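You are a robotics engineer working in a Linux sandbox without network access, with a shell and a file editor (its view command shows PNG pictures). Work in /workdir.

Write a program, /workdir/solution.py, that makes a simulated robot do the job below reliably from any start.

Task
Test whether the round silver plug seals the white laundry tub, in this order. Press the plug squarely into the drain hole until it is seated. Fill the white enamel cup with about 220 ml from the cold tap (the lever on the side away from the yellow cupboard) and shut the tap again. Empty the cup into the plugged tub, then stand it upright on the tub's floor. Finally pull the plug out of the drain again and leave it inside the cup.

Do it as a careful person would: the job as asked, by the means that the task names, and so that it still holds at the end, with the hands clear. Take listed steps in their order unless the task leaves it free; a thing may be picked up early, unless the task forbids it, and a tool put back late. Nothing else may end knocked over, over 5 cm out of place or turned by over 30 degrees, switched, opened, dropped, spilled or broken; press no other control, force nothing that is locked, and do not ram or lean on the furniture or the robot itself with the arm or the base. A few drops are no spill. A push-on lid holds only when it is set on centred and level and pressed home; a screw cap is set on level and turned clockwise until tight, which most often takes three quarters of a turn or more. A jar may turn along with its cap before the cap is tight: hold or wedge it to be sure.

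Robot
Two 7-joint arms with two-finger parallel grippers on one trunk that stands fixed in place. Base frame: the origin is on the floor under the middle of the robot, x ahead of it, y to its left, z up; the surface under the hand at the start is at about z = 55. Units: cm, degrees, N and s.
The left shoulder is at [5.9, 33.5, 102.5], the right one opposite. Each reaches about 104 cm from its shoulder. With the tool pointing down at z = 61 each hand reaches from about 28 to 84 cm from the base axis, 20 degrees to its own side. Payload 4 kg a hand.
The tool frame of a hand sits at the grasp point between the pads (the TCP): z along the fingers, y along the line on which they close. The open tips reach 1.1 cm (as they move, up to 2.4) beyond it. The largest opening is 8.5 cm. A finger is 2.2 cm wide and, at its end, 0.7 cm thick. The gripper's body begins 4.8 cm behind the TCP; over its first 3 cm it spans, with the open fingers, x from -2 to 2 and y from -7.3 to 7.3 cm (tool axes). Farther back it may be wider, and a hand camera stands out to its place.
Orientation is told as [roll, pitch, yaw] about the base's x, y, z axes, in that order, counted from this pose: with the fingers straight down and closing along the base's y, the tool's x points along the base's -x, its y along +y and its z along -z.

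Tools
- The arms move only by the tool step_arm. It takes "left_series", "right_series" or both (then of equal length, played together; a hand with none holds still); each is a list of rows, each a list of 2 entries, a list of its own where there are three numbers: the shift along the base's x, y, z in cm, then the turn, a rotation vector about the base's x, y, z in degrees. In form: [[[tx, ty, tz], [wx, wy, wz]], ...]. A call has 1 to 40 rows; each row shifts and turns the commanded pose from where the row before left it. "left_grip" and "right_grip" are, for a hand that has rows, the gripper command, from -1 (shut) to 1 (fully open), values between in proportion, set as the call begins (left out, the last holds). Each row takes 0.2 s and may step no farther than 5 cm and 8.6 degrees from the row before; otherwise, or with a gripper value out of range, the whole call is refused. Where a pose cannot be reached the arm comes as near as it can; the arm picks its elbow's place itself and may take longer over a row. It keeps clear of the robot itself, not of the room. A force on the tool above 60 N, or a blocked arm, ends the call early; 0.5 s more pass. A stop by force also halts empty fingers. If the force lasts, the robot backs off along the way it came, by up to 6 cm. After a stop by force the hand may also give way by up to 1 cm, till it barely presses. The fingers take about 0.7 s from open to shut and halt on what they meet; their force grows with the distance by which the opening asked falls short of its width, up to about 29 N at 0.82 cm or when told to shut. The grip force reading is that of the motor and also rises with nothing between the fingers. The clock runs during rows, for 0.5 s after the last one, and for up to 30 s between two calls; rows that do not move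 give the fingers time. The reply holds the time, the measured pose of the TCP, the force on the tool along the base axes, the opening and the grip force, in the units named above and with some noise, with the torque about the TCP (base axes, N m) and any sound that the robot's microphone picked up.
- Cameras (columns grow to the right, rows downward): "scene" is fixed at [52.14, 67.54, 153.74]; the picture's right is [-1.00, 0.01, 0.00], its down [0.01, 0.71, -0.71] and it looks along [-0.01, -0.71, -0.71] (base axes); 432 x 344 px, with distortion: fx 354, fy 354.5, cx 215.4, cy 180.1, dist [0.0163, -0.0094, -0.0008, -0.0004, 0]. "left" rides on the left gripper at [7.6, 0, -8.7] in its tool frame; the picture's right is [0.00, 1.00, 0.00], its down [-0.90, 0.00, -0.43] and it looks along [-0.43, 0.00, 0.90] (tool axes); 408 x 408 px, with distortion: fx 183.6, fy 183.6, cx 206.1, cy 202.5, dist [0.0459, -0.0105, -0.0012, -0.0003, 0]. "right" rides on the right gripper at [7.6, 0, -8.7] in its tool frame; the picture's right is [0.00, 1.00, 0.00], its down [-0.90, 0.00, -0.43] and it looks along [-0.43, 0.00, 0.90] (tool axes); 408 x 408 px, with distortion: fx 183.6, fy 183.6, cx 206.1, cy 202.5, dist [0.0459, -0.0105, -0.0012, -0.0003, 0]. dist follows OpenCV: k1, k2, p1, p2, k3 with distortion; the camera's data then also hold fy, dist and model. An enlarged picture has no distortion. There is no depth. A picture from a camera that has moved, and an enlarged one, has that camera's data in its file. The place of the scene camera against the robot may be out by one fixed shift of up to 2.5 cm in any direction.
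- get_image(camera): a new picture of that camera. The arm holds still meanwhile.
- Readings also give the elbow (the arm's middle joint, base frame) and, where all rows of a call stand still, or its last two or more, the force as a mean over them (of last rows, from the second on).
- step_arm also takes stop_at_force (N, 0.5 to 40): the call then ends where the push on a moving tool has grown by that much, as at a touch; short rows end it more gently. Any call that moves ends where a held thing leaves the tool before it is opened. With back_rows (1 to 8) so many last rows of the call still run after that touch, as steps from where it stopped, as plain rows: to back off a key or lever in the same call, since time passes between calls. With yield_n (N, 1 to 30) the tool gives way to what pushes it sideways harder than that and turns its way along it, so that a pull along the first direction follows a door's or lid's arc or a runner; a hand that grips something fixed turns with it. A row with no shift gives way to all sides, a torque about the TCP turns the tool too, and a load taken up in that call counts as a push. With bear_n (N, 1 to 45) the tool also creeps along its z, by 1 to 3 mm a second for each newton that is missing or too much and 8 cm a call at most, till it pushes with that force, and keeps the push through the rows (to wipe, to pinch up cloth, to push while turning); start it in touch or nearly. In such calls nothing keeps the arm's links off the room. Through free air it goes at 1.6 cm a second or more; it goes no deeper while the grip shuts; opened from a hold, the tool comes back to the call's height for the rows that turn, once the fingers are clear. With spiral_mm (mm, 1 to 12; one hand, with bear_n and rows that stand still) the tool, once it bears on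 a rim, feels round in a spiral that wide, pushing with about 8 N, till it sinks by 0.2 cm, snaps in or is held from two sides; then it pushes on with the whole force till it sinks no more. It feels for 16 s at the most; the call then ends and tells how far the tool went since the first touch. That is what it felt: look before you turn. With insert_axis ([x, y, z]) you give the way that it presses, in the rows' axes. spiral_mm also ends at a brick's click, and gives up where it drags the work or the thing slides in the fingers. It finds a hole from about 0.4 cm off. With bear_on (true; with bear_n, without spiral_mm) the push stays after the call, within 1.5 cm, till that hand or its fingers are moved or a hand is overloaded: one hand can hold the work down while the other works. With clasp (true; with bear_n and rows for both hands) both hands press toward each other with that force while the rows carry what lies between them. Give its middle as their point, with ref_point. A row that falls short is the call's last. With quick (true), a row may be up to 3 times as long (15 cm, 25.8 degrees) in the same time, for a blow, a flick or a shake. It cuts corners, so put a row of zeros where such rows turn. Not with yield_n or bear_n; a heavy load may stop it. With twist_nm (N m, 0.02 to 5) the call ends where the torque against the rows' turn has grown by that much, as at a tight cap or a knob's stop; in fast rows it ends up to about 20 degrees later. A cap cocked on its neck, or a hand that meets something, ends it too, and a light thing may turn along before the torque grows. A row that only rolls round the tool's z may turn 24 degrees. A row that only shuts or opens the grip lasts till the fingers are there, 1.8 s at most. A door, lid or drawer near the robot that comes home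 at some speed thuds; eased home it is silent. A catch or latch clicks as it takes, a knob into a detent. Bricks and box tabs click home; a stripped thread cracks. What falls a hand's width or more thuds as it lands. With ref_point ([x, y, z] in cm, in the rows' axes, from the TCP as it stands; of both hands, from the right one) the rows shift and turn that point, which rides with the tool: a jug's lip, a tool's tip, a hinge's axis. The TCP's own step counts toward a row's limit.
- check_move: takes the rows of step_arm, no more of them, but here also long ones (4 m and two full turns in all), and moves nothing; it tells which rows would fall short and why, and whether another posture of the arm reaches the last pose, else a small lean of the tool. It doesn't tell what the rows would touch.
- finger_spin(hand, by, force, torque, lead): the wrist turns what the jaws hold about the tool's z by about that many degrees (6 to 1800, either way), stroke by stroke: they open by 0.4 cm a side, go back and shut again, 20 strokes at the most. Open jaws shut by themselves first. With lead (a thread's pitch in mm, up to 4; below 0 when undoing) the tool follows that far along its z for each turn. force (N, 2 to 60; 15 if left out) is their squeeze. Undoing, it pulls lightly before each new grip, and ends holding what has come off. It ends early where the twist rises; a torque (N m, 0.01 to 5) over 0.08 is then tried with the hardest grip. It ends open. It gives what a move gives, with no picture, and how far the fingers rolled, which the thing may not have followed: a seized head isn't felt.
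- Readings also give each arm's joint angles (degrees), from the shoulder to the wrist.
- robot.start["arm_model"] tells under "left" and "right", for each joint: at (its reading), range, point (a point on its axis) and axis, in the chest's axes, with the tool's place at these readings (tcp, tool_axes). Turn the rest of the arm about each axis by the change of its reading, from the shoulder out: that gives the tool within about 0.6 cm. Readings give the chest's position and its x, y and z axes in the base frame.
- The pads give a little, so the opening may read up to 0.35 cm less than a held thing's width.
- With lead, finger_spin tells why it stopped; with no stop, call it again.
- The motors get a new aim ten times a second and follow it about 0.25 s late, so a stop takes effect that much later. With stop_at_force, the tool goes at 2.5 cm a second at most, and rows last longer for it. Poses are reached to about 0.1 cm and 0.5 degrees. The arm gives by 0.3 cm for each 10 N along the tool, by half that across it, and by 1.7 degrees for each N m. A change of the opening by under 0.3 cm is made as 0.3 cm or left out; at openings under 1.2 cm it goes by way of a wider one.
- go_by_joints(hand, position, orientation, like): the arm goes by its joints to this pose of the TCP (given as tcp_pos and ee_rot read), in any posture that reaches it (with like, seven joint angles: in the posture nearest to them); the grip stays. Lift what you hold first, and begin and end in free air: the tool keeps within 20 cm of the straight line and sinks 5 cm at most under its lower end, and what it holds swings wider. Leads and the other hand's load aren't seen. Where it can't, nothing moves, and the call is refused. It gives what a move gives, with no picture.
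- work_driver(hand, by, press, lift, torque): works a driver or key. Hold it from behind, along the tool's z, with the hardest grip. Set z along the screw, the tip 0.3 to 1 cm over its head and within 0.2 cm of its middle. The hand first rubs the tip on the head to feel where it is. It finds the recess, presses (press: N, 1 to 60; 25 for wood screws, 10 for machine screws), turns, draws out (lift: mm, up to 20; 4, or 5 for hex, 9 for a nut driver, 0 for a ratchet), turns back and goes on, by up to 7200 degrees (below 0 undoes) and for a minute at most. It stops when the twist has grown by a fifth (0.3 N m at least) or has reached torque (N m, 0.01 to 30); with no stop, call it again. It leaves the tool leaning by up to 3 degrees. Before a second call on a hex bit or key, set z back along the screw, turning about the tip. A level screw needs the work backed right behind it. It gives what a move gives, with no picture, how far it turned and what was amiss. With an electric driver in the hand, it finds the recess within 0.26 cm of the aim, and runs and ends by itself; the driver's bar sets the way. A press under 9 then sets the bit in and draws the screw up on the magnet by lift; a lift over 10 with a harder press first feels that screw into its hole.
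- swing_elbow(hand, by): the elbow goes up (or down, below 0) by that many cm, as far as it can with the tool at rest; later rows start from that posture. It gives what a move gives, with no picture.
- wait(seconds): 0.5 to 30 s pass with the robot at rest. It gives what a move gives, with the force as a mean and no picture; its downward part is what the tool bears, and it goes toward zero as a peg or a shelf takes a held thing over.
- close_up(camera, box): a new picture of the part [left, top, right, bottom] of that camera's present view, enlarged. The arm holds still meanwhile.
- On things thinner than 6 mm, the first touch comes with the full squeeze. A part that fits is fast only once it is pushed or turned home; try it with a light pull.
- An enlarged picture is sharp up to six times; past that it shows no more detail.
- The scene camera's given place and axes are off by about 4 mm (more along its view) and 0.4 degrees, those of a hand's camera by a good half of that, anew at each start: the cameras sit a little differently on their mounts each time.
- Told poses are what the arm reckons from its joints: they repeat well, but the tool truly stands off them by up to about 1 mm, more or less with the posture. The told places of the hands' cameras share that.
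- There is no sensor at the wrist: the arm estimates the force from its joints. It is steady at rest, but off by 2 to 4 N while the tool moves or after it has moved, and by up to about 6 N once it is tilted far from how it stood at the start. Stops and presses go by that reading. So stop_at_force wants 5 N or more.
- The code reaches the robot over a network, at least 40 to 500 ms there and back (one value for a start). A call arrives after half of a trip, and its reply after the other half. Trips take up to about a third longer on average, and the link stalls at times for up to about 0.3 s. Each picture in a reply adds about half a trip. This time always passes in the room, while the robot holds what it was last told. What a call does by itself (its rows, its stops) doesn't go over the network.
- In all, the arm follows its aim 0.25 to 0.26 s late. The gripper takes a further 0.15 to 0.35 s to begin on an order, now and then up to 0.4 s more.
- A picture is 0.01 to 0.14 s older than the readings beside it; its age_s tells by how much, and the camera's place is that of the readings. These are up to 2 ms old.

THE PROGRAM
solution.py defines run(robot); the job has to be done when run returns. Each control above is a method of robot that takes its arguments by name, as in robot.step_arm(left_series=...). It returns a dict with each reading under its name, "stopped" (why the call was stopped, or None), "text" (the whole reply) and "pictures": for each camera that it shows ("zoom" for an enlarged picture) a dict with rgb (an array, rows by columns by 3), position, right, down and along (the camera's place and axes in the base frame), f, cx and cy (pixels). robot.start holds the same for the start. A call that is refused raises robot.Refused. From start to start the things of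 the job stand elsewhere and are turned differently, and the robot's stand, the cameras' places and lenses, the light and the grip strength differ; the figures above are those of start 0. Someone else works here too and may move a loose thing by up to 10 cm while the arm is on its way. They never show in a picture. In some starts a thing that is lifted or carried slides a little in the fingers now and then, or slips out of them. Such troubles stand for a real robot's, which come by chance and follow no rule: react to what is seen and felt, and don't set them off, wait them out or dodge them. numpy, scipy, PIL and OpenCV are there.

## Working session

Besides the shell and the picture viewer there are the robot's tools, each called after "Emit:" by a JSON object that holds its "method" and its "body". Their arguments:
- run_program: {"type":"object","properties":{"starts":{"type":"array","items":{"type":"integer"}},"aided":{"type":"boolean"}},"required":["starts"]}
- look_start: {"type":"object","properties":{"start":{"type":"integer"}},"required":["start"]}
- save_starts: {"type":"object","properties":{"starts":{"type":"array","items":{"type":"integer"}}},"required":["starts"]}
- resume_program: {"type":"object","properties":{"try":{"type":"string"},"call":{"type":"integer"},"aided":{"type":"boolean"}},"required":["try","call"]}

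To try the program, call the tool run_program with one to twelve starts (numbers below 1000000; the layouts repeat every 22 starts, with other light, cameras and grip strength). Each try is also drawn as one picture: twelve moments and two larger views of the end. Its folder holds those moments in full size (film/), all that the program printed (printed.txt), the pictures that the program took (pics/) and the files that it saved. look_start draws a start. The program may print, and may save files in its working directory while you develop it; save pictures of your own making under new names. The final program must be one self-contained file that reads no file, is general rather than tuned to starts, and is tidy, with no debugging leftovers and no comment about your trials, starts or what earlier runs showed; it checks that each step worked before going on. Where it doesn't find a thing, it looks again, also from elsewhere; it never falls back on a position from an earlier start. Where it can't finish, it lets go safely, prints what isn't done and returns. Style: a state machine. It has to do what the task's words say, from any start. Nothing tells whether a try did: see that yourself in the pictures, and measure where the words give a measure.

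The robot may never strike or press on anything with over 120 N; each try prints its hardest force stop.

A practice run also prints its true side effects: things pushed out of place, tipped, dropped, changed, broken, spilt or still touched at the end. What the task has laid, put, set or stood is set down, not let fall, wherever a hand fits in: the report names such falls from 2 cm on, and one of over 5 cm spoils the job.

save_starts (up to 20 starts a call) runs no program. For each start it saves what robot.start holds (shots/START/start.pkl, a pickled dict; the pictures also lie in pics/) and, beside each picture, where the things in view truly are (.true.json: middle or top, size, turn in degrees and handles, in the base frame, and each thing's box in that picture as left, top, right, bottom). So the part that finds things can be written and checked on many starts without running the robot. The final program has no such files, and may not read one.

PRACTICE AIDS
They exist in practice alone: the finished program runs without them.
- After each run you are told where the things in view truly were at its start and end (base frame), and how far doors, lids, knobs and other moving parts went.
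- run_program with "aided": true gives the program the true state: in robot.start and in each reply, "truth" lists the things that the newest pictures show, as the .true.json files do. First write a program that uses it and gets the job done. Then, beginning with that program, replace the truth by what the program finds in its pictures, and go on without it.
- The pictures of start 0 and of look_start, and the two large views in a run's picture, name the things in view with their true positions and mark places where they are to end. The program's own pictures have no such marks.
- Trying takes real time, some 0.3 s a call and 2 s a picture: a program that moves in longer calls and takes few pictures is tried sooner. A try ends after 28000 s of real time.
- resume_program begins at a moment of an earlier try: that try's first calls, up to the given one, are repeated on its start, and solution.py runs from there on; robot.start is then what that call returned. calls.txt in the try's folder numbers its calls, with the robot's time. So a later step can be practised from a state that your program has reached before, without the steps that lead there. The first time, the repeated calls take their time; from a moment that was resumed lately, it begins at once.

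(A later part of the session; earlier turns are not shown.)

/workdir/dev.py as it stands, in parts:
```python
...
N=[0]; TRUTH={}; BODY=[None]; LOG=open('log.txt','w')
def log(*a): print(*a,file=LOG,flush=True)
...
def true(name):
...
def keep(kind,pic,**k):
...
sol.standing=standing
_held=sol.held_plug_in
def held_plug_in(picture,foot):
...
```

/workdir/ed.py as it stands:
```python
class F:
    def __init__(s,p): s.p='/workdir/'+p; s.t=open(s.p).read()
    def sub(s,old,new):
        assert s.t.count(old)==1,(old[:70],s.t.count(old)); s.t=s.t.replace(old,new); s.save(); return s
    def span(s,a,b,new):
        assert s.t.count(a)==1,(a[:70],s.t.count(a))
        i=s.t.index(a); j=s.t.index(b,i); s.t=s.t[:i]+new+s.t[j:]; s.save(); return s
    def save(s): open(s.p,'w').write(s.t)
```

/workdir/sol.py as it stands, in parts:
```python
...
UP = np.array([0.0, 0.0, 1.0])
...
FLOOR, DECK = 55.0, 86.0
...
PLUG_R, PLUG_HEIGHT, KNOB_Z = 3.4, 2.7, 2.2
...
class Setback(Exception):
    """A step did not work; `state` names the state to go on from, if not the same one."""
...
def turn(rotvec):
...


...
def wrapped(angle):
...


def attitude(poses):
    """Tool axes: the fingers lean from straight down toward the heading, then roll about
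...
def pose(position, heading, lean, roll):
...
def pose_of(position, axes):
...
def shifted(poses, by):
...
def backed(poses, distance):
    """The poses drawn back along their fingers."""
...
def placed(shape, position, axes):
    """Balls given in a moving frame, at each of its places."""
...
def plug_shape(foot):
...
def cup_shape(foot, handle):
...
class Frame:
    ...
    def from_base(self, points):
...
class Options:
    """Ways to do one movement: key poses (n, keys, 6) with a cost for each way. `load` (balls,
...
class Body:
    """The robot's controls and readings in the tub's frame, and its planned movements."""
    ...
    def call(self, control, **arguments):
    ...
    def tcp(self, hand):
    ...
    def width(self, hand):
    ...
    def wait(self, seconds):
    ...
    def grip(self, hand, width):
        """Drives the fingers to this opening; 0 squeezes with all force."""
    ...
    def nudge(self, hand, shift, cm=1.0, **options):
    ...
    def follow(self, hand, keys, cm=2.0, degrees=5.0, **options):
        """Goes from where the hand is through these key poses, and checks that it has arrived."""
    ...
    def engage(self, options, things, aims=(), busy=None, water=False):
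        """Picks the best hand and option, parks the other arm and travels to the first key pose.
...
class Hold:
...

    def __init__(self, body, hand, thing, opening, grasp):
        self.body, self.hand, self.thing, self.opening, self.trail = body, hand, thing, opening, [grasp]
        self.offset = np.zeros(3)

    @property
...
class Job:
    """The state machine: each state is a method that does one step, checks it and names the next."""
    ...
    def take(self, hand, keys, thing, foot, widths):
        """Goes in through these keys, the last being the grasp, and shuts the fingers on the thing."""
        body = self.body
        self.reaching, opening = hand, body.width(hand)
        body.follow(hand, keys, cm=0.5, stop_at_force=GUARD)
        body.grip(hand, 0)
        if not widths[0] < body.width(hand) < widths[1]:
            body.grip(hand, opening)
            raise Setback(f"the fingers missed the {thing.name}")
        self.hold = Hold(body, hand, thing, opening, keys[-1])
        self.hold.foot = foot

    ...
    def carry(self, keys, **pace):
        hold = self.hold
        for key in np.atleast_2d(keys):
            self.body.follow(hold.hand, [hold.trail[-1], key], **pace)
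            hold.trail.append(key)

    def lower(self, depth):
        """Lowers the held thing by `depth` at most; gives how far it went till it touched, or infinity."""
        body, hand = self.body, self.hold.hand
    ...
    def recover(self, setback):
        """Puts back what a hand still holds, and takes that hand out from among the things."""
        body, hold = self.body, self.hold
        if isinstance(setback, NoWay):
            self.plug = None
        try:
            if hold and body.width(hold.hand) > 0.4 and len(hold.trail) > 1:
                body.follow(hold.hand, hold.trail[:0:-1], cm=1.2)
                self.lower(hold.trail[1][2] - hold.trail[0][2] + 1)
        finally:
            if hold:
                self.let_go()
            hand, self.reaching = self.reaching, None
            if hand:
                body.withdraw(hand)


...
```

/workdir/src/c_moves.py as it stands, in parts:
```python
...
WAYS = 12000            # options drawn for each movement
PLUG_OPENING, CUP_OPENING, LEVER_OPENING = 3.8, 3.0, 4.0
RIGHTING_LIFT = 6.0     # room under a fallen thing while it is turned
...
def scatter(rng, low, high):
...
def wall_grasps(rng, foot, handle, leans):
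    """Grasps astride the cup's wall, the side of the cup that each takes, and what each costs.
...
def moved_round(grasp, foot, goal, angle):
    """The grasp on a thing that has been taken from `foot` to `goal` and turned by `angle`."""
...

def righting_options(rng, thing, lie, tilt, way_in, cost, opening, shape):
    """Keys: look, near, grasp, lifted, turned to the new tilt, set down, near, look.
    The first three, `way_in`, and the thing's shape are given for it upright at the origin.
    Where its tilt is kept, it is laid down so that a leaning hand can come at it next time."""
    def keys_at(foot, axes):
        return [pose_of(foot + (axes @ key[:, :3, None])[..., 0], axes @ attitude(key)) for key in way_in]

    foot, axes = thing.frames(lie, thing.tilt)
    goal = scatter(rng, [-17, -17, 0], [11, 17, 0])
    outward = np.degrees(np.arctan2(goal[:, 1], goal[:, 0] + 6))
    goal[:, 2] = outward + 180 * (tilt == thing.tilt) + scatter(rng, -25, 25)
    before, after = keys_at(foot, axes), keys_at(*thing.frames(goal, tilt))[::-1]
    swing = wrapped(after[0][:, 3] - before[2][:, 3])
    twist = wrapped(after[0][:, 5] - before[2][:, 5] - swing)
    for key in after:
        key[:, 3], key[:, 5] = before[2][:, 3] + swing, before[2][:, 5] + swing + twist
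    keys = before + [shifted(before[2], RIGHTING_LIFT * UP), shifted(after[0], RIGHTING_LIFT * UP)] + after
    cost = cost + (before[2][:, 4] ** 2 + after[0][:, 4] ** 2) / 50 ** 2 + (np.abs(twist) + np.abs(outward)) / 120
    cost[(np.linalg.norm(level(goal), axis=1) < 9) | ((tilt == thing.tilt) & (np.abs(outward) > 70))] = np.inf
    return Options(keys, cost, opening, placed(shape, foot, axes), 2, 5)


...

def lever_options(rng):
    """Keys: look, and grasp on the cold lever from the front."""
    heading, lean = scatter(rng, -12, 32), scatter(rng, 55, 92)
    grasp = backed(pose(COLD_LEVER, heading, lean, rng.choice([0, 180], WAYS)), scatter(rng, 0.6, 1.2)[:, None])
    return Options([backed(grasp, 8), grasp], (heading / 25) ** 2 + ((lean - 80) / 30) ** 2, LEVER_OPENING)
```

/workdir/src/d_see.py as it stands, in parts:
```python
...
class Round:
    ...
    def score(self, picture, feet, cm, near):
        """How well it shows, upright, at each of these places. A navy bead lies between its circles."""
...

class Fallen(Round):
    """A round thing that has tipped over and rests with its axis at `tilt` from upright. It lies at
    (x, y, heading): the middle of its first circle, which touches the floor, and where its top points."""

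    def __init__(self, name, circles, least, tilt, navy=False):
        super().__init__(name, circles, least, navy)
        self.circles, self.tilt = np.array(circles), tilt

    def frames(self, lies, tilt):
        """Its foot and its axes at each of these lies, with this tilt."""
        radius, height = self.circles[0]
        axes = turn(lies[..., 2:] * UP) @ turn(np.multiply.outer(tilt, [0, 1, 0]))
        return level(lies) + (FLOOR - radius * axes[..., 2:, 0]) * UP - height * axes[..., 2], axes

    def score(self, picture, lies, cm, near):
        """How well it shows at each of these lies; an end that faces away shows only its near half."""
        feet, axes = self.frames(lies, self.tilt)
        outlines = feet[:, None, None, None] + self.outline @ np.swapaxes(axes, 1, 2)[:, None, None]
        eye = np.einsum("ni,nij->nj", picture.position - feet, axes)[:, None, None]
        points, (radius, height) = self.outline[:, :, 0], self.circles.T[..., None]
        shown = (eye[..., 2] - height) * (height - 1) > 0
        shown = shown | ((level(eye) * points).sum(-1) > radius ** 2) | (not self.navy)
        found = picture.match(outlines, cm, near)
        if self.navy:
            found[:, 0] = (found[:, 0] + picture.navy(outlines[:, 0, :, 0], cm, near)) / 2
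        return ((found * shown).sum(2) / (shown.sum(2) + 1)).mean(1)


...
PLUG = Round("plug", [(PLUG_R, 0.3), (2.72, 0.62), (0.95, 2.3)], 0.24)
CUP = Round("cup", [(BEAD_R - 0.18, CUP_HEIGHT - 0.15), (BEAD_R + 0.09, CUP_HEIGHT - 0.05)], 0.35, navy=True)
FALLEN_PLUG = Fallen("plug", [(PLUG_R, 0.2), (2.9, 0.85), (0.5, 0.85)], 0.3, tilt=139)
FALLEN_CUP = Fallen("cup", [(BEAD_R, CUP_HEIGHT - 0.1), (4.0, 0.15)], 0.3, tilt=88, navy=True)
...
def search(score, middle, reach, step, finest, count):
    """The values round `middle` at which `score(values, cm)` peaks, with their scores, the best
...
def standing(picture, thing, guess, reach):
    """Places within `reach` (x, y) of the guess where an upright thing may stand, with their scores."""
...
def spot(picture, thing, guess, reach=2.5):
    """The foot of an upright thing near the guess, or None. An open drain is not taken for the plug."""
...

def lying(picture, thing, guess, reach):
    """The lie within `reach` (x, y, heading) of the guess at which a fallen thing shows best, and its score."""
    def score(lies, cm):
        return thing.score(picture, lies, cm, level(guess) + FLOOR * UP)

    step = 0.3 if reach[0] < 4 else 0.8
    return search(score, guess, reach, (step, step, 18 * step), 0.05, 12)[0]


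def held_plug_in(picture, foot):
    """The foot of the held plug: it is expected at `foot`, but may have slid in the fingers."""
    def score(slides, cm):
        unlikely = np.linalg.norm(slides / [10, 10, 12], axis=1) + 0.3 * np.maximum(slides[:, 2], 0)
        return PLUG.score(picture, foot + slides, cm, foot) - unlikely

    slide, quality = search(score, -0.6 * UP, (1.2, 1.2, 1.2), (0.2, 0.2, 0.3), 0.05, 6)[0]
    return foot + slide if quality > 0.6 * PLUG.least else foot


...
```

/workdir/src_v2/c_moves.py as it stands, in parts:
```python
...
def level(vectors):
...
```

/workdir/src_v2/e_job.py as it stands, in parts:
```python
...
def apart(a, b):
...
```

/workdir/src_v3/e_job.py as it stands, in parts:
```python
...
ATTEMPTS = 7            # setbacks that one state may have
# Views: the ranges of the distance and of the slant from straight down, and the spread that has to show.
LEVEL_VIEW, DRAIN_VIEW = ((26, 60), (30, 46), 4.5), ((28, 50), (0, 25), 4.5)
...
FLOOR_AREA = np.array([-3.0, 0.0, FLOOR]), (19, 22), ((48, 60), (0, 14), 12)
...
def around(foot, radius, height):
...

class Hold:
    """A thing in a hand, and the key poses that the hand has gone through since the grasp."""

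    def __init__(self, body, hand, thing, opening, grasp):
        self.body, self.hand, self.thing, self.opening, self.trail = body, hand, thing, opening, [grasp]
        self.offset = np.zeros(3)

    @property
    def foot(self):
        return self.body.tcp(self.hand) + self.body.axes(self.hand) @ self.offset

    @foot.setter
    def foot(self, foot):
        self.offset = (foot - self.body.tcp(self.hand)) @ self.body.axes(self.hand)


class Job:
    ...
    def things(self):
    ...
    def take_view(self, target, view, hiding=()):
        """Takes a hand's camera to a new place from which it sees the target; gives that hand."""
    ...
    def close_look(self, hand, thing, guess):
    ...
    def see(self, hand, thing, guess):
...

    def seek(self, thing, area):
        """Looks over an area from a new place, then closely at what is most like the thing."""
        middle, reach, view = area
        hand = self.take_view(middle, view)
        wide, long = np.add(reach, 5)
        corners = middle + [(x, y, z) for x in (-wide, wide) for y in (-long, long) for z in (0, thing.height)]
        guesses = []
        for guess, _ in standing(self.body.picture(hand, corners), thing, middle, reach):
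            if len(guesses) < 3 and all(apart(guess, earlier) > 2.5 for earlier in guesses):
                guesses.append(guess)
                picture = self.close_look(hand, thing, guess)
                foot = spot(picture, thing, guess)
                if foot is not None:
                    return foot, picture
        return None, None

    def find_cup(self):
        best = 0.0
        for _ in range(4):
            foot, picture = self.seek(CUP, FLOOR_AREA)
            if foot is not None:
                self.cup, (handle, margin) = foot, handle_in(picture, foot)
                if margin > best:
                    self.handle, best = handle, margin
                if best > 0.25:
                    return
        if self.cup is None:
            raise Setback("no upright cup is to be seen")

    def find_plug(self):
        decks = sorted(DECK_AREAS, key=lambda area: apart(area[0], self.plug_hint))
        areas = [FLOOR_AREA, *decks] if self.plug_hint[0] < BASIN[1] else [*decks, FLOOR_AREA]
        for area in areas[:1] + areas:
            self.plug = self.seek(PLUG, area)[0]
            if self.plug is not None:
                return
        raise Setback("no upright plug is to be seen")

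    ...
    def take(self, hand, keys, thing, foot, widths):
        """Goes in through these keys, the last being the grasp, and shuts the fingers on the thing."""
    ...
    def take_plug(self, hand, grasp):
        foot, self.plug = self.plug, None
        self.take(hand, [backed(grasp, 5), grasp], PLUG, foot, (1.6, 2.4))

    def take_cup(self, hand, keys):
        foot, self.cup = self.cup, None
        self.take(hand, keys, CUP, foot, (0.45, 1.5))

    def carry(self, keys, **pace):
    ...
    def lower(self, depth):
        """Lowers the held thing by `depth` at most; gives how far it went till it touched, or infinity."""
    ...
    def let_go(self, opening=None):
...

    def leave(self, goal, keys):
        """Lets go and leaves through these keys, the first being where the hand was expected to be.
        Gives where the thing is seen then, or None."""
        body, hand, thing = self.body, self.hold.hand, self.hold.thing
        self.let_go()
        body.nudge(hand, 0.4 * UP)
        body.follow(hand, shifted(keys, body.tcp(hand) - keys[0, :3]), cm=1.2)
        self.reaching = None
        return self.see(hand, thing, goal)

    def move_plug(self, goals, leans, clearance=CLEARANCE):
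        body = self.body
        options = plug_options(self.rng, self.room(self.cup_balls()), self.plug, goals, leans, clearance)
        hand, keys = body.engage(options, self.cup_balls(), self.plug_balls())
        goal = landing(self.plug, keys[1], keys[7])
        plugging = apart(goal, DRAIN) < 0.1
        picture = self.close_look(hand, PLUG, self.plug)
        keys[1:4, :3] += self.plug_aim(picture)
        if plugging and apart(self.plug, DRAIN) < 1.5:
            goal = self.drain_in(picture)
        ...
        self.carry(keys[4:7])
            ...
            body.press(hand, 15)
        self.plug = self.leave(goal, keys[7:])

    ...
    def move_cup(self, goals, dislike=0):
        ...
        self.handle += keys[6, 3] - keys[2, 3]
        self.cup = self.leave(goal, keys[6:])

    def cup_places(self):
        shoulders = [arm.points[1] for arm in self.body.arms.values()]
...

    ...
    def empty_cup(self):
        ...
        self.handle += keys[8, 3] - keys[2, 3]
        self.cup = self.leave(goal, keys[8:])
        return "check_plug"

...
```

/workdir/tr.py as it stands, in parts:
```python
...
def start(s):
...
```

```bash
cd /workdir && python3 - <<'E'
from ed import F
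f=F('src/c_moves.py')
f.span('''def righting_options(''','''def lever_options(rng):''','''def righting_options(rng, thing, lie, tilt, grasp, opening, shape):
    """Keys: look, near, grasp, lifted, turned to the new tilt, set down, near, look.
    The grasps and the thing's shape are given for it upright at the origin. Where its tilt is
    kept, it is laid down so that a leaning hand can come at it next time."""
    def grasp_at(foot, axes):
        return pose_of(foot + (axes @ grasp[:, :3, None])[..., 0], axes @ attitude(grasp))

    foot, axes = thing.frames(lie, thing.tilt)
    goal, kept = scatter(rng, [-17, -17, 0], [11, 17, 0]), tilt == thing.tilt
    outward = np.degrees(np.arctan2(goal[:, 1], goal[:, 0] + 6))
    goal[:, 2] = outward + 180 * kept + scatter(rng, -25, 25)
    up, down = grasp_at(foot, axes), grasp_at(*thing.frames(goal, tilt))
    swing = wrapped(down[:, 3] - up[:, 3])
    twist = wrapped(down[:, 5] - up[:, 5] - swing)
    down[:, 3], down[:, 5] = up[:, 3] + swing, up[:, 5] + swing + twist
    keys = [backed(up, 10), backed(up, 5), up, shifted(up, RIGHTING_LIFT * UP),
            shifted(down, RIGHTING_LIFT * UP), down, backed(down, 5), backed(down, 10)]
    cost = (up[:, 4] ** 2 + down[:, 4] ** 2) / 50 ** 2 + (np.abs(twist) + np.abs(outward)) / 120 + tilt / 20
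    cost[(np.linalg.norm(level(goal), axis=1) < 9) | (kept & (np.abs(outward) > 70))] = np.inf
    return Options(keys, cost, opening, placed(shape, foot, axes), 2, 5)


def cup_righting(rng, lie, upright):
    """The lying cup is taken by its wall, well above its handle, which rests on the floor on either side."""
    grasp, side, _ = wall_grasps(rng, np.zeros(3), 0, (35, 60))
    grasp = rng.choice(grasp[(np.abs(side) > 100) & (np.abs(wrapped(grasp[:, 3])) < 60)], WAYS)
    shape = np.vstack([cup_shape(np.zeros(3), handle) for handle in (-55, 55)])
    return righting_options(rng, FALLEN_CUP, lie, 0 if upright else FALLEN_CUP.tilt, grasp, CUP_OPENING, shape)


def plug_righting(rng, lie, upright):
    """The overturned plug is taken across its disc and set on its edge, from where it tips on to its face."""
    lean, tilt = scatter(rng, 85, 130 if upright else 170), scatter(rng, 30, 60) if upright else FALLEN_PLUG.tilt
    grasp = backed(pose(0.35 * UP, rng.normal(0, 22, WAYS), lean, rng.choice([0, 180], WAYS)), 0.6)
    return righting_options(rng, FALLEN_PLUG, lie, tilt, grasp, 8.5, plug_shape(np.zeros(3)))


''')
f=F('src/d_see.py')
f.span('''class Fallen(Round):''','''    def score(self, picture, lies''','''class Fallen(Round):
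    """A round thing that has tipped over and rests on its last circle with its axis at `tilt` from
    upright. Its lie is (x, y, heading): the middle of its first circle, and where its top points."""

    def __init__(self, name, circles, least, tilt, navy=False):
        super().__init__(name, circles, least, navy)
        self.circles, self.tilt = np.array(circles), tilt

    def frames(self, lies, tilt):
        """Its foot and its axes at each of these lies, with this tilt."""
        axes = turn(lies[..., 2:] * UP) @ turn(np.multiply.outer(tilt, [0, 1, 0]))
        lowest = axes[..., 2:, ::2] @ self.circles[-1]
        return level(lies - self.circles[0, 1] * axes[..., 2]) + (FLOOR - lowest) * UP, axes

''')
f.sub('''[(PLUG_R, 0.2), (2.9, 0.85), (0.5, 0.85)]''','''[(2.9, 0.85), (0.5, 0.85), (PLUG_R, 0.2)]''')
E
python3 build.py;
(timeout 550 python3 g1.py cup 1 0 1 2 3 4 5 > d1.txt 2>&1 & timeout 550 python3 g1.py cup 1 6 7 8 9 10 11 > d2.txt 2>&1; wait); cat d1.txt d2.txt
```

```text
0 [ -2.2   4.6 -10.5] moved up cpu 9 right [ 10.6   5.   60.7  39.8  45.3 -15.2] [   5.9   -6.7   62.7  -49.8   43.7 -180. ]
0 [   1.3  -21.3 -112.4] none none none cpu 3
1 [-18.4   1.6 150.4] none none none cpu 3
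1 [ -11.2    2.8 -103.5] up cpu 2 right [-14.2   3.3  61.5 103.6  33.6  32.2] [  11.1    9.5   63.1   42.9   58.6 -180. ]
2 [  -0.    -9.5 -152.8] up cpu 2 right [  1.2 -12.6  61.2   8.8  29.8 -21.4] [  6.4  17.9  63.1  54.5  59.9 180. ]
2 [ -7.8 -18.4 176.9] none none none cpu 3
3 [-0.1 21.6 70.1] none none none cpu 3
3 [ 4.3 19.8 58.4] none none none cpu 3
4 [ 9.5 12.4 76.2] none none none cpu 3
4 [-5.2  7.2  0.4] up cpu 4 left [  -4.9    4.3   61.7 -147.5   34.3 -142. ] [ -13.2  -13.1   63.1 -131.7   59.6   -0. ]
5 [ -3.   -8.9 178.6] moved up cpu 11 left [ 10.7   8.6  60.7  41.9  46.7 164. ] [ 10.7 -10.   62.7 -51.   42.4   0. ]
5 [   7.3  -13.3 -109.9] none none none cpu 3
Counter({'none none none': 7, 'up': 3, 'moved up': 2})
6 [  -5.1  -11.7 -145.4] none none none cpu 5
6 [-12.5 -13.9  15.1] up cpu 5 right [ -11.8  -16.2   62.1 -125.3   44.5   50.6] [  3.5 -16.3  63.  -67.8  55.7 180. ]
7 [  2.3   8.6 -19.6] none none none cpu 3
7 [-12.8  16.4 -96.3] up cpu 2 right [-15.8  16.9  61.4 105.1  50.   32.6] [   9.1    3.3   62.7   25.9   42.7 -180. ]
8 [12.5 15.6 21.1] none none none cpu 3
8 [  3.7 -15.  162.2] up cpu 4 right [  2.6 -18.   61.2 -38.9  37.8 -26.6] [   7.4  -12.    62.9  -46.8   53.2 -180. ]
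9 [  3.7 -14.5 -60. ] none none none cpu 3
9 [-19.2  14.4 142.8] none none none cpu 3
10 [-14.6 -12.2  82.4] up cpu 4 right [-11.4 -12.7  61.  -82.9  45.2  21.1] [  6.9  -9.2  62.7 -35.4  44.8 180. ]
10 [12.  -1.  19.3] none none none cpu 3
11 [-3.5  2.6  7.1] up cpu 2 left [  -2.9   -0.1   61.9 -136.6   36.3   43.3] [ -0.9 -16.7  63.1 -66.8  59.6 180. ]
11 [10.7  6.9 -6.6] none none none cpu 3
Counter({'none none none': 7, 'up': 5})
```

```bash
cd /workdir && python3 - <<'E'
from ed import F
f=F('src/c_moves.py')
f.sub('''np.zeros(3), 0, (35, 60))''','''np.zeros(3), 0, (35, 60) if upright else (45, 72))''')
f=F('src/d_see.py')
f.span('''def lying(''','''def held_plug_in''','''def lying(picture, thing, guess, reach):
    """Lies within `reach` (x, y, heading) of the guess that a fallen thing may have, with their scores."""
    def score(lies, cm):
        return thing.score(picture, lies, cm, level(guess) + FLOOR * UP)

    step = 0.3 if reach[0] < 4 else 0.8
    return search(score, guess, reach, (step, step, 18 * step), 0.05, 12)


''')
f=F('src/e_job.py')
f.sub('''        wide, long = np.add(reach, 5)
        corners = middle + [(x, y, z) for x in (-wide, wide) for y in (-long, long) for z in (0, thing.height)]
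        guesses = []
        for guess, _ in standing(self.body.picture(hand, corners), thing, middle, reach):
            if len(guesses) < 3 and all(apart(guess, earlier) > 2.5 for earlier in guesses):
                guesses.append(guess)
                picture = self.close_look(hand, thing, guess)
                foot = spot(picture, thing, guess)
                if foot is not None:
                    return foot, picture
        return None, None
''','''        for guess in distinct(standing(picture, thing, *area[:2]), 3):
            picture = self.close_look(hand, thing, guess)
            foot = spot(picture, thing, guess)
            if foot is not None:
                return foot, picture
        return None, None

    def see_fallen(self, hand, thing, guess):
        """The lie of a fallen thing near the guess, and its score."""
        picture = self.body.picture(hand, around(thing.frames(guess, thing.tilt)[0], thing.height + 6, 0))
        return lying(picture, thing, guess, (1.8, 1.8, 27))[0]

    def seek_fallen(self, thing):
        hand, picture = self.look_over(FLOOR_AREA, thing)
        guesses = distinct(lying(picture, thing, level(FLOOR_AREA[0]), (*FLOOR_AREA[1], 180)), 4)
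        lie, quality = max((self.see_fallen(hand, thing, guess) for guess in guesses), key=lambda found: found[1])
        if quality < thing.least:
            raise Setback(f"the {thing.name} is not to be seen")
        return lie
''')
f.sub('''    def seek(self, thing, area):
        """Looks over an area from a new place, then closely at what is most like the thing."""
        middle, reach, view = area
        hand = self.take_view(middle, view)
''','''    def look_over(self, area, thing):
        """Takes a picture of an area from a new place; gives the hand and the picture."""
        middle, reach, view = area
        hand = self.take_view(middle, view)
        wide, long = np.add(reach, 5)
        corners = middle + [(x, y, z) for x in (-wide, wide) for y in (-long, long) for z in (0, thing.height)]
        return hand, self.body.picture(hand, corners)

    def seek(self, thing, area):
        """Looks over an area, then closely at what is most like the thing."""
        hand, picture = self.look_over(area, thing)
''')
f.sub('''            raise Setback("no upright cup is to be seen")''','''            self.pick_up(FALLEN_CUP, cup_righting, CUP_GRIP)''')
f.sub('''        raise Setback("no upright plug is to be seen")''','''        self.pick_up(FALLEN_PLUG, plug_righting, DISC_GRIP)''')
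f.sub('''    def cup_places(self):''','''    def pick_up(self, thing, righting, widths):
        """Stands a fallen thing up or, where it lies too badly for that, lays it down within better reach."""
        body, lie = self.body, self.seek_fallen(thing)
        for upright in (True, False):
            options = righting(self.rng, lie, upright)
            with suppress(NoWay):
                hand, keys = body.engage(options, self.things(), [options.load])
                break
        else:
            raise Setback(f"the fallen {thing.name} is out of reach")
        seen, quality = self.see_fallen(hand, thing, lie)
        if quality < 0.6 * thing.least or apart(seen, lie) > 1.3:
            raise Setback(f"the fallen {thing.name} is not where it was")
        keys[1:4] = moved_round(keys[1:4], level(lie), level(seen), np.full(3, seen[2] - lie[2]))
        self.take(hand, keys[1:3], thing, thing.frames(seen, thing.tilt)[0], widths)
        self.carry(keys[3:5], cm=1.2)
        if self.lower(RIGHTING_LIFT + 2) == np.inf:
            raise Setback(f"the {thing.name} did not touch down")
        self.leave(keys[5:])
        raise Setback(f"the {thing.name} had fallen over")

    def cup_places(self):''')
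f.span('''    def leave(self, goal, keys):''','''    def move_plug(self''','''    def leave(self, keys):
        """Lets go and leaves through these keys, the first being where the hand was expected to be."""
        body, hand = self.body, self.hold.hand
        self.let_go()
        body.nudge(hand, 0.4 * UP)
        body.follow(hand, shifted(keys, body.tcp(hand) - keys[0, :3]), cm=1.2)
        self.reaching = None

''')
f.sub('''        self.plug = self.leave(goal, keys[7:])''','''        self.leave(keys[7:])
        self.plug = self.see(hand, PLUG, goal)''')
f.sub('''        self.cup = self.leave(goal, keys[6:])''','''        self.leave(keys[6:])
        self.cup = self.see(hand, CUP, goal)''')
f.sub('''        self.cup = self.leave(goal, keys[8:])''','''        self.leave(keys[8:])
        self.cup = self.see(hand, CUP, goal)''')
f.sub('''PLUG, foot, (1.6, 2.4))''','''PLUG, foot, KNOB_GRIP)''').sub('''CUP, foot, (0.45, 1.5))''','''CUP, foot, CUP_GRIP)''')
f.sub('''# Views: the ranges''','''KNOB_GRIP, DISC_GRIP, CUP_GRIP = (1.6, 2.4), (6.0, 7.2), (0.45, 1.5)    # openings of fingers that hold well
# Views: the ranges''')
f.sub('''class Hold:''','''def distinct(found, count):
    """The best places that are not one and the same, out of those found."""
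    places = []
    for place, _ in found:
        if all(apart(place, better) > 2.5 for better in places):
            places.append(place)
    return places[:count]


class Hold:''')
E
python3 build.py;
(timeout 550 python3 g1.py cup 1 0 1 2 3 4 5 > d1.txt 2>&1 & timeout 550 python3 g1.py cup 1 6 7 8 9 10 11 > d2.txt 2>&1; wait); cat d1.txt d2.txt; grep -n -B12 -A14 "DROP" runs/030_start135/log.txt | cut -c1-220 | tail -60
```

```text
0 [ -2.2   4.6 -10.5] moved up cpu 10 right [-0.9 14.4 61.7 67.7 42.  38.2] [ -9.3  14.9  62.9 115.6  52.5 180. ]
0 [   1.3  -21.3 -112.4] none none none cpu 3
1 [-18.4   1.6 150.4] none none none cpu 3
1 [ -11.2    2.8 -103.5] up cpu 2 right [-14.2   3.3  61.5 103.6  33.6  32.2] [  11.1    9.5   63.1   42.9   58.6 -180. ]
2 [  -0.    -9.5 -152.8] up cpu 2 right [  1.2 -12.6  61.2   8.8  29.8 -21.4] [  6.4  17.9  63.1  54.5  59.9 180. ]
2 [ -7.8 -18.4 176.9] moved up cpu 7 right [ 10.3   1.1  61.   17.5  38.9 -19.7] [   8.3  -10.8   62.9  -49.7   50.8 -180. ]
3 [-0.1 21.6 70.1] none none none cpu 3
3 [ 4.3 19.8 58.4] none none none cpu 3
4 [ 9.5 12.4 76.2] none none none cpu 3
4 [-5.2  7.2  0.4] up cpu 4 left [  -4.9    4.3   61.7 -147.5   34.3 -142. ] [ -13.2  -13.1   63.1 -131.7   59.6   -0. ]
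5 [ -3.   -8.9 178.6] moved up cpu 10 right [  4.4 -15.9  61.6 -52.9  49.4 -35.3] [   1.   -10.1   62.7  -71.5   44.2 -180. ]
5 [   7.3  -13.3 -109.9] moved up cpu 9 left [  5.8   8.9  61.4  48.7  45.5 149.4] [ 11.6  -5.2  62.8 -30.1  46.6   0. ]
Counter({'none none none': 5, 'moved up': 4, 'up': 3})
6 [  -5.1  -11.7 -145.4] moved up cpu 8 right [   8.6    1.5   61.    25.3   42.7 -157.7] [-3.3 13.2 62.8 76.3 47.5 -0. ]
6 [-12.5 -13.9  15.1] up cpu 4 right [ -11.8  -16.2   62.1 -125.3   44.5   50.6] [  3.5 -16.3  63.  -67.8  55.7 180. ]
7 [  2.3   8.6 -19.6] moved up cpu 6 left [  8.3   9.7  61.1   3.9  36.3 -22.9] [   5.6  -12.5   62.9  -53.2   53.9 -180. ]
7 [-12.8  16.4 -96.3] up cpu 2 right [-15.8  16.9  61.4 105.1  50.   32.6] [   9.1    3.3   62.7   25.9   42.7 -180. ]
8 [12.5 15.6 21.1] none none none cpu 3
8 [  3.7 -15.  162.2] up cpu 4 right [  2.6 -18.   61.2 -38.9  37.8 -26.6] [   7.4  -12.    62.9  -46.8   53.2 -180. ]
9 [  3.7 -14.5 -60. ] none none none cpu 3
9 [-19.2  14.4 142.8] none none none cpu 3
10 [-14.6 -12.2  82.4] up cpu 4 right [-11.4 -12.7  61.  -82.9  45.2  21.1] [  6.9  -9.2  62.7 -35.4  44.8 180. ]
10 [12.  -1.  19.3] none none none cpu 2
11 [-3.5  2.6  7.1] up cpu 2 left [  -2.9   -0.1   61.9 -136.6   36.3   43.3] [ -0.9 -16.7  63.1 -66.8  59.6 180. ]
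11 [10.7  6.9 -6.6] none none none cpu 2
Counter({'up': 5, 'none none none': 5, 'moved up': 2})
38-  engage move_plug left #41 cpu 4.3 key [ 21.11  19.97  89.67 -47.41  23.67 180.  ] q [ 26.  50.  53.  56. -59.  78.  66.]
39-  spot plug #42 [21.58 19.45 86.  ] q 0.72 OK err [0.13 0.15 0.  ] tilt 0 
40-   #43 t92 l [21.22 19.84 89.66] F [-0.1  0.2  0.4] w 3.81 {'stop_at_force': 10}  
41-   #44 t93 l [21.21 19.83 89.74] F [-0.5 -0.2  0.7] w 2.05   
--
79-  spot drain #76 [ 0.49 -0.24 55.  ] q 0.66 OK err [ 0.28 -0.08  0.  ] tilt 0 
80-STATE place_cup t148 #76 ('plug', array([ 0.01, -0.06, 55.  ]), 0) ('cup', array([11.55,  0.83, 55.  ]), 0)
81-   #77 t152 l [ 0.21  0.28 70.05] F [-0.9  0.3 -2.6] w 3.01   
82-  engage move_cup left #79 cpu 2.3 key [  7.87   1.24  66.7  -88.61  17.45 180.  ] q [ 39.  68.  35.  62. -58.  60.  96.]
83-  spot cup #80 [11.85  0.85 55.  ] q 0.73 OK err [0.3  0.02 0.  ] tilt 0 
84-   #81 t161 l [ 7.97  1.01 62.23] F [-1.2  0.7 -0.7] w 3.01 {'stop_at_force': 10}  
85-   #82 t163 l [ 8.08  0.96 62.39] F [-0.3  0.5  1.8] w 0.83   
86-   #83 t165 l [ 7.88  1.1  66.74] F [-0.2  0.4 -2.7] w 0.77   
87-   #84 t166 l [ 6.59  1.38 67.02] F [-0.6  1.3 -4. ] w 0.77   
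88-   #85 t167 l [ 6.28  0.61 66.84] F [-0.5  0.1 -2.7] w 0.77   
89-   #86 t168 l [ 5.69 -1.31 66.9 ] F [ 0.2 -0.8 -1.6] w 1.66   
90-   #88 t173 l [ 5.69 -1.31 66.9 ] F [ 0.1 -0.7 -1.4] w 0.0   
91:DROP move_cup from [ 9.81  1.49 59.39] now (array([ 9.11,  0.69, 55.  ]), np.float64(-55.8320384), 0, 90) n 90 w 0.0
92-SETBACK place_cup the left hand did not get through: the held thing left the tool #90
93-STATE recover t173 #90 ('plug', array([-0.09, -0.06, 55.  ]), 0) ('cup', array([ 9.11,  0.69, 55.  ]), 0)
94-   #91 t175 l [ 5.69 -1.31 66.9 ] F [ 0.1 -0.7 -1.4] w 3.01   
95-   #92 t180 l [ 5.69 -1.3  75.9 ] F [-1.3  0.2 -0.7] w 3.01 {'stop_at_force': 15}  
96-STATE place_cup t180 #92 ('plug', array([-0.09, -0.06, 55.  ]), 0) ('cup', array([ 9.11,  0.69, 55.  ]), 0)
97-   #93 t182 l [ 5.68 -1.29 75.85] F [-1.3  0.2 -0.7] w 1.47   
98-  engage take_view left #95 cpu 0.4 key [ -4.95  -0.59  94.04  37.41   5.12 -24.29] q [ 60.  46.  38.  64. -22.  76.  92.]
99-  SEEK cup #96 [ 9.45  0.35 55.  ] q 0.44 OK err [ 0.33 -0.34  0.  ] tilt 0 
100-  spot cup #97 [ 9.53  0.49 55.  ] q 0.88 OK err [ 0.42 -0.21  0.  ] tilt 0 
101-  handle 303 margin 0.55 err -1
102-STATE fill_cup t185 #97 ('plug', array([-0.09, -0.06, 55.  ]), 0) ('cup', array([ 9.11,  0.69, 55.  ]), 0)
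103-   #101 t195 r [-34.62 -34.12 112.56] F [ 0.1 -0.8 -0.4] w 4.03   
104-  engage fill_cup right #104 cpu 0.8 key [ 26.19  -7.42  97.71  12.55  78.52 180.  ] q [  6.  43. -16. 114. -10. -55.  15.]
105-  engage fill_cup left #106 cpu 0.2 key [ -0.45  16.21  91.41 -64.91  32.77  93.87] q [  8.  29.  -1. 105. -48.  37.   7.]
--
142-  spot open #142 [ 0.77  0.33 55.  ] q 0.21 no err [0.56 0.49 0.  ] tilt 0 
143-  spot drain #142 [ 0.46  0.05 55.  ] q 0.71 OK err [0.25 0.21 0.  ] tilt 0 
144-STATE empty_cup t312 #142 ('plug', array([-0.09, -0.06, 55.  ]), 0) ('cup', array([ 9.11,  0.69, 55.  ]), 0)
145-   #143 t318 l [-4.66 10.56 81.26] F [-0.   0.9 -0.4] w 3.01   
146-  engage empty_cup left #145 cpu 4.7 key [ 10.45   4.51  67.28 -31.59  41.53 180.  ] q [  4.  66. -37. 102. -36. -31.  62.]
147-  spot cup #146 [ 9.22  0.76 55.  ] q 0.79 OK err [0.11 0.07 0.  ] tilt 0 
148-   #147 t328 l [10.59  4.23 62.76] F [-2.4  1.5 -0.7] w 3.01 {'stop_at_force': 10}  
149-   #148 t330 l [10.62  4.28 62.78] F [-1.7  1.2 -0.6] w 0.99   
150-   #149 t332 l [10.51  4.27 67.21] F [-0.6  1.5 -3.5] w 0.93   
151-   #150 t334 l [ 8.62 -0.24 68.18] F [-0.2  1.4 -5.4] w 0.93   
152-   #151 t335 l [ 7.45 -2.97 68.73] F [-1.5  0.8 -0.7] w 1.89   
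153-   #153 t340 l [ 7.45 -2.96 68.71] F [-1.6  0.8 -0.6] w 0.0   
154:DROP empty_cup from [ 6.93 -3.64 60.41] now (array([13.01, -1.22, 55.  ]), np.float64(-89.8320384), 0, 155) n 155 w 0.0
155-SETBACK empty_cup the left hand did not get through: the held thing left the tool #155
156-STATE recover t340 #155 ('plug', array([-0.09, -0.06, 55.  ]), 0) ('cup', array([13.01, -1.22, 55.  ]), 0)
157-   #156 t342 l [ 7.45 -2.96 68.71] F [-1.6  0.8 -0.6] w 3.01   
158-   #157 t346 l [ 7.43 -2.97 77.68] F [-0.5  0.1 -2.9] w 3.01 {'stop_at_force': 15}  
159-STATE check_plug t346 #157 ('plug', array([-0.09, -0.06, 55.  ]), 0) ('cup', array([13.01, -1.22, 55.  ]), 0)
160-   #158 t348 l [ 7.41 -2.98 77.73] F [-0.9  0.5 -1.7] w 1.47   
161-  engage take_view left #160 cpu 0.4 key [-12.02  12.91  94.29 -55.56  20.04 174.24] q [ 25.  16.  -1. 113. -17.  34.  36.]
162-  SEEK cup #161 [13.5  -1.08 55.  ] q 0.56 OK err [0.49 0.15 0.  ] tilt 0 
163-  spot cup #162 [13.46 -1.05 55.  ] q 0.86 OK err [0.45 0.17 0.  ] tilt 0 
164-  handle 270 margin 0.47 err -0
165-  engage take_view left #164 cpu 0.4 key [ -8.56   3.46  80.15  -1.33  19.27 -87.49] q [ 49.  40.   3. 102.  27.  26.  23.]
166-  spot plug #165 [ 0.28 -0.03 55.  ] q 0.59 OK err [0.37 0.04 0.  ] tilt 0 
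167-  spot open #165 [ 0.12  0.34 55.  ] q 0.21 no err [-0.09  0.5   0.  ] tilt 0 
168-  spot drain #165 [ 0.62 -0.17 55.  ] q 0.60 OK err [ 0.41 -0.01  0.  ] tilt 0 
```

```bash
cd /workdir && sed -n 169,190p runs/030_start135/log.txt | cut -c1-240; grep -h "w 0\.[1-6]" runs/02[0-9]_start*/log.txt | wc -l; grep  "w 0\.[1-5]" runs/0[12][0-9]_start*/log.txt | cut -c1-150 | head -40
```

```text
STATE empty_cup t358 #165 ('plug', array([-0.09, -0.06, 55.  ]), 0) ('cup', array([13.01, -1.22, 55.  ]), 0)
   #166 t364 l [-8.55  3.43 80.17] F [-0.7  0.3 -0.2] w 3.01   
  engage empty_cup left #168 cpu 4.9 key [ 15.06   2.31  67.34 -37.17  43.74 180.  ] q [ 36.  63.  18.  94.  43. -28. -44.]
  spot cup #169 [13.03 -1.18 55.  ] q 0.73 OK err [0.01 0.05 0.  ] tilt 0 
   #170 t375 l [14.64  2.13 62.73] F [-1.9  0.6 -1.6] w 3.01 {'stop_at_force': 10}  
   #171 t377 l [14.6   2.12 62.83] F [-1.2  0.6 -1.9] w 1.02   
   #172 t379 l [14.59  2.11 67.45] F [-1.6  1.  -2. ] w 0.35   
   #173 t385 l [ 0.43 -9.05 83.54] F [-1.   1.  -4.6] w 0.32   
   #174 t393 l [ 0.28 -9.07 83.54] F [-1.3  0.6 -1.9] w 0.32   
   #175 t400 l [ 0.35 -9.06 83.56] F [-2.   0.6 -0.3] w 0.0  stopped in row 31 (left hand): the held thing left the tool; the commanded pose is now the ['heard: thud']
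SETBACK empty_cup the left hand did not get through: stopped in row 31 (left hand): the held thing left the tool; the commanded pose is now the measured one #175
STATE recover t400 #175 ('plug', array([-0.09, -0.06, 55.  ]), 0) ('cup', array([ -5.66, -10.08,  60.6 ]), 89)
   #176 t402 l [ 0.34 -9.08 83.56] F [-2.1  0.5 -0.6] w 3.01   
   #177 t406 l [ 0.39 -9.05 92.57] F [-1.9  0.9 -2.1] w 3.01 {'stop_at_force': 15}  
STATE check_plug t406 #177 ('plug', array([-0.09, -0.06, 55.  ]), 0) ('cup', array([-9.89, -1.19, 58.5 ]), 88)
   #182 t420 r [-34.6  -34.11 112.57] F [-0.3  0.7 -0.2] w 1.47   
  engage take_view right #184 cpu 0.4 key [  -5.97   -8.95   92.89   80.62   12.45 -122.42] q [  9.  27. -10.  97.  -8.  51.  10.]
  SEEK cup #185 [-9.24 -2.37 55.  ] q 0.26 no err [ 0.65 -1.17 -3.5 ] tilt 88 
  spot cup #186 [-9.01 -2.44 55.  ] q 0.18 no err [ 0.88 -1.25 -3.5 ] tilt 88 
  spot cup #187 [-16.89  -4.77  55.  ] q 0.11 no err [-7.   -3.58 -3.5 ] tilt 88 
  spot cup #188 [-17.21  -1.6   55.  ] q 0.09 no err [-7.32 -0.41 -3.5 ] tilt 88 
  engage take_view right #189 cpu 0.3 key [ -7.39   2.42  93.81 -45.05   8.56  54.04] q [ 31.  35. -16.  80.  19.  67.  29.]
41
runs/021_start20/log.txt:   #68 t146 l [ 5.69 -1.22 67.13] F [1.6 0.5 3. ] w 0.49   
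runs/021_start20/log.txt:   #69 t147 l [ 5.54 -1.32 67.14] F [2.2 2.  4.4] w 0.49   
runs/021_start20/log.txt:   #70 t148 l [ 5.5  -1.34 67.15] F [2.2 1.  3.1] w 0.49 {'stop_at_force': 6} stopped in row 3 (left hand): the force on the 
runs/021_start20/log.txt:   #71 t152 l [ -3.23 -15.58  67.12] F [1.  1.5 0.5] w 0.49   
runs/021_start20/log.txt:   #72 t154 l [ -3.2  -15.61  67.12] F [0.9 1.1 0.8] w 0.49 {'stop_at_force': 6} stopped in row 3 (left hand): the force on t
```

```bash
cd /workdir && python3 - <<'E'
from ed import F
f=F('src/e_job.py')
f.sub('''(0.45, 1.5)    # openings''','''(0.55, 1.5)    # openings''')
f.sub('''    def __init__(self, body, hand, thing, opening, grasp):
        self.body, self.hand, self.thing, self.opening, self.trail = body, hand, thing, opening, [grasp]
        self.offset = np.zeros(3)
''','''    def __init__(self, body, hand, thing, opening, narrowest, grasp):
        self.body, self.hand, self.thing, self.opening, self.narrowest = body, hand, thing, opening, narrowest
        self.trail, self.offset = [grasp], np.zeros(3)
''')
f.sub('''Hold(body, hand, thing, opening, keys[-1])''','''Hold(body, hand, thing, opening, widths[0] - 0.05, keys[-1])''')
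f.sub('''            hold.trail.append(key)
''','''            hold.trail.append(key)
            if self.body.width(hold.hand) < hold.narrowest:
                raise Setback(f"the {hold.thing.name} has slid toward the finger tips")
''')
f.sub('''body.width(hold.hand) > 0.4 and''','''body.width(hold.hand) > 0.15 and''')
f=F('dev.py')
f.sub('''_held=sol.held_plug_in''','''def true_lie(name):
    fr=BODY[0].frame; t=TRUTH.get('plug' if name=='plug' else 'mixing cup')
    if not t: return None
    c=fr.from_base(np.array(t['centre'])); hd=fr.from_base(np.array(t['handles'][0]))-c
    return c,round(float(np.degrees(np.arctan2(hd[1],hd[0])))),t['tilt'],'' if t['n']==N[0] else 'old'
if hasattr(sol,'lying'):
    _lying=sol.lying
    def lying(picture,thing,guess,reach):
        r=_lying(picture,thing,guess,reach); wide=reach[0]>4
        keep(('wide' if wide else 'near')+thing.name,picture,guess=guess,reach=reach,found=r,caller=sys._getframe(2).f_code.co_name)
        log('  %s %s #%d'%('LYING' if wide else 'lying',thing.name,N[0]),r[0][0],'q %.2f'%r[0][1],'true',*(true_lie(thing.name) or ()))
        return r
    sol.lying=lying
_held=sol.held_plug_in''')
E
python3 build.py; cat > drop2.py <<'E'
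import sys; sys.path.insert(0,'/workdir')
import dev, sol, numpy as np
from dev import log,true,TRUTH
from sol import *
S=dict(job=None,done=set())
_init=Job.__init__
def init(self,robot):
    _init(self,robot); S['job']=self; S['rng']=np.random.default_rng(int(abs(robot.start['left_tcp_pos'][0])*100+robot.start['left_tcp_pos'][2]*1000))
Job.__init__=init
_step=Body.step
def step(self,hand,shifts,turns,**o):
    job=S['job']; h=job.hold
    if not h or o: return _step(self,hand,shifts,turns,**o)
    f=sys._getframe(); names=[]
    while f: names.append(f.f_code.co_name); f=f.f_back
    kind=next((n for n in names if n in('pick_up','move_plug','empty_cup')),None)
    if 'carry' not in names or kind in(None,'pick_up') or kind in S['done']: return _step(self,hand,shifts,turns,**o)
    if kind=='move_plug':
        x=h.foot[0]+np.cumsum(shifts[:,0])
        if x.min()>12 or h.foot[2]<70: return _step(self,hand,shifts,turns,**o)
        k=int(np.argmax(x<=12))
    else:
        if len(h.trail)!=3: return _step(self,hand,shifts,turns,**o)
        k=int(len(shifts)*S['rng'].uniform(0.45,0.8))
    S['done'].add(kind); k=max(k,1)
    _step(self,hand,shifts[:k],turns[:k]); z=h.foot.copy()
    rest=np.vstack([shifts[k:k+3],np.zeros((2,3))]); rt=np.vstack([turns[k:k+3],np.zeros((2,3))])
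    _step(self,hand,rest,rt,**{hand+'_grip':(self.width(hand)+(0.5 if kind=='move_plug' else 2.5))/4.25-1})
    self.wait(2); self.grip(hand,0)
    for c in('scene',hand): self.call('get_image',camera=c)
    log('DROP',kind,'from',z,'now',true(h.thing.name),'n',dev.N[0],'w',self.width(hand))
    return 'the held thing left the tool' if self.width(hand)<0.3 else _step(self,hand,shifts[k+3:],turns[k+3:]) if len(shifts)>k+3 else None
Body.step=step
E
cat > solution.py <<'E'
import sys; sys.path.insert(0,'/workdir')
from drop2 import run
E
timeout 300 python3 dry.py 1 1 3 7
```

```text
3 cpu 22 t 383 {'MOVE plug [ 4.9 -3.8 55. ]': 1} {} Done: the plug lies in the cup, which st
7 cpu 19 t 406 {'MOVE cup [12.2 -5.4 55. ]': 1} {} Done: the plug lies in the cup, which st
```

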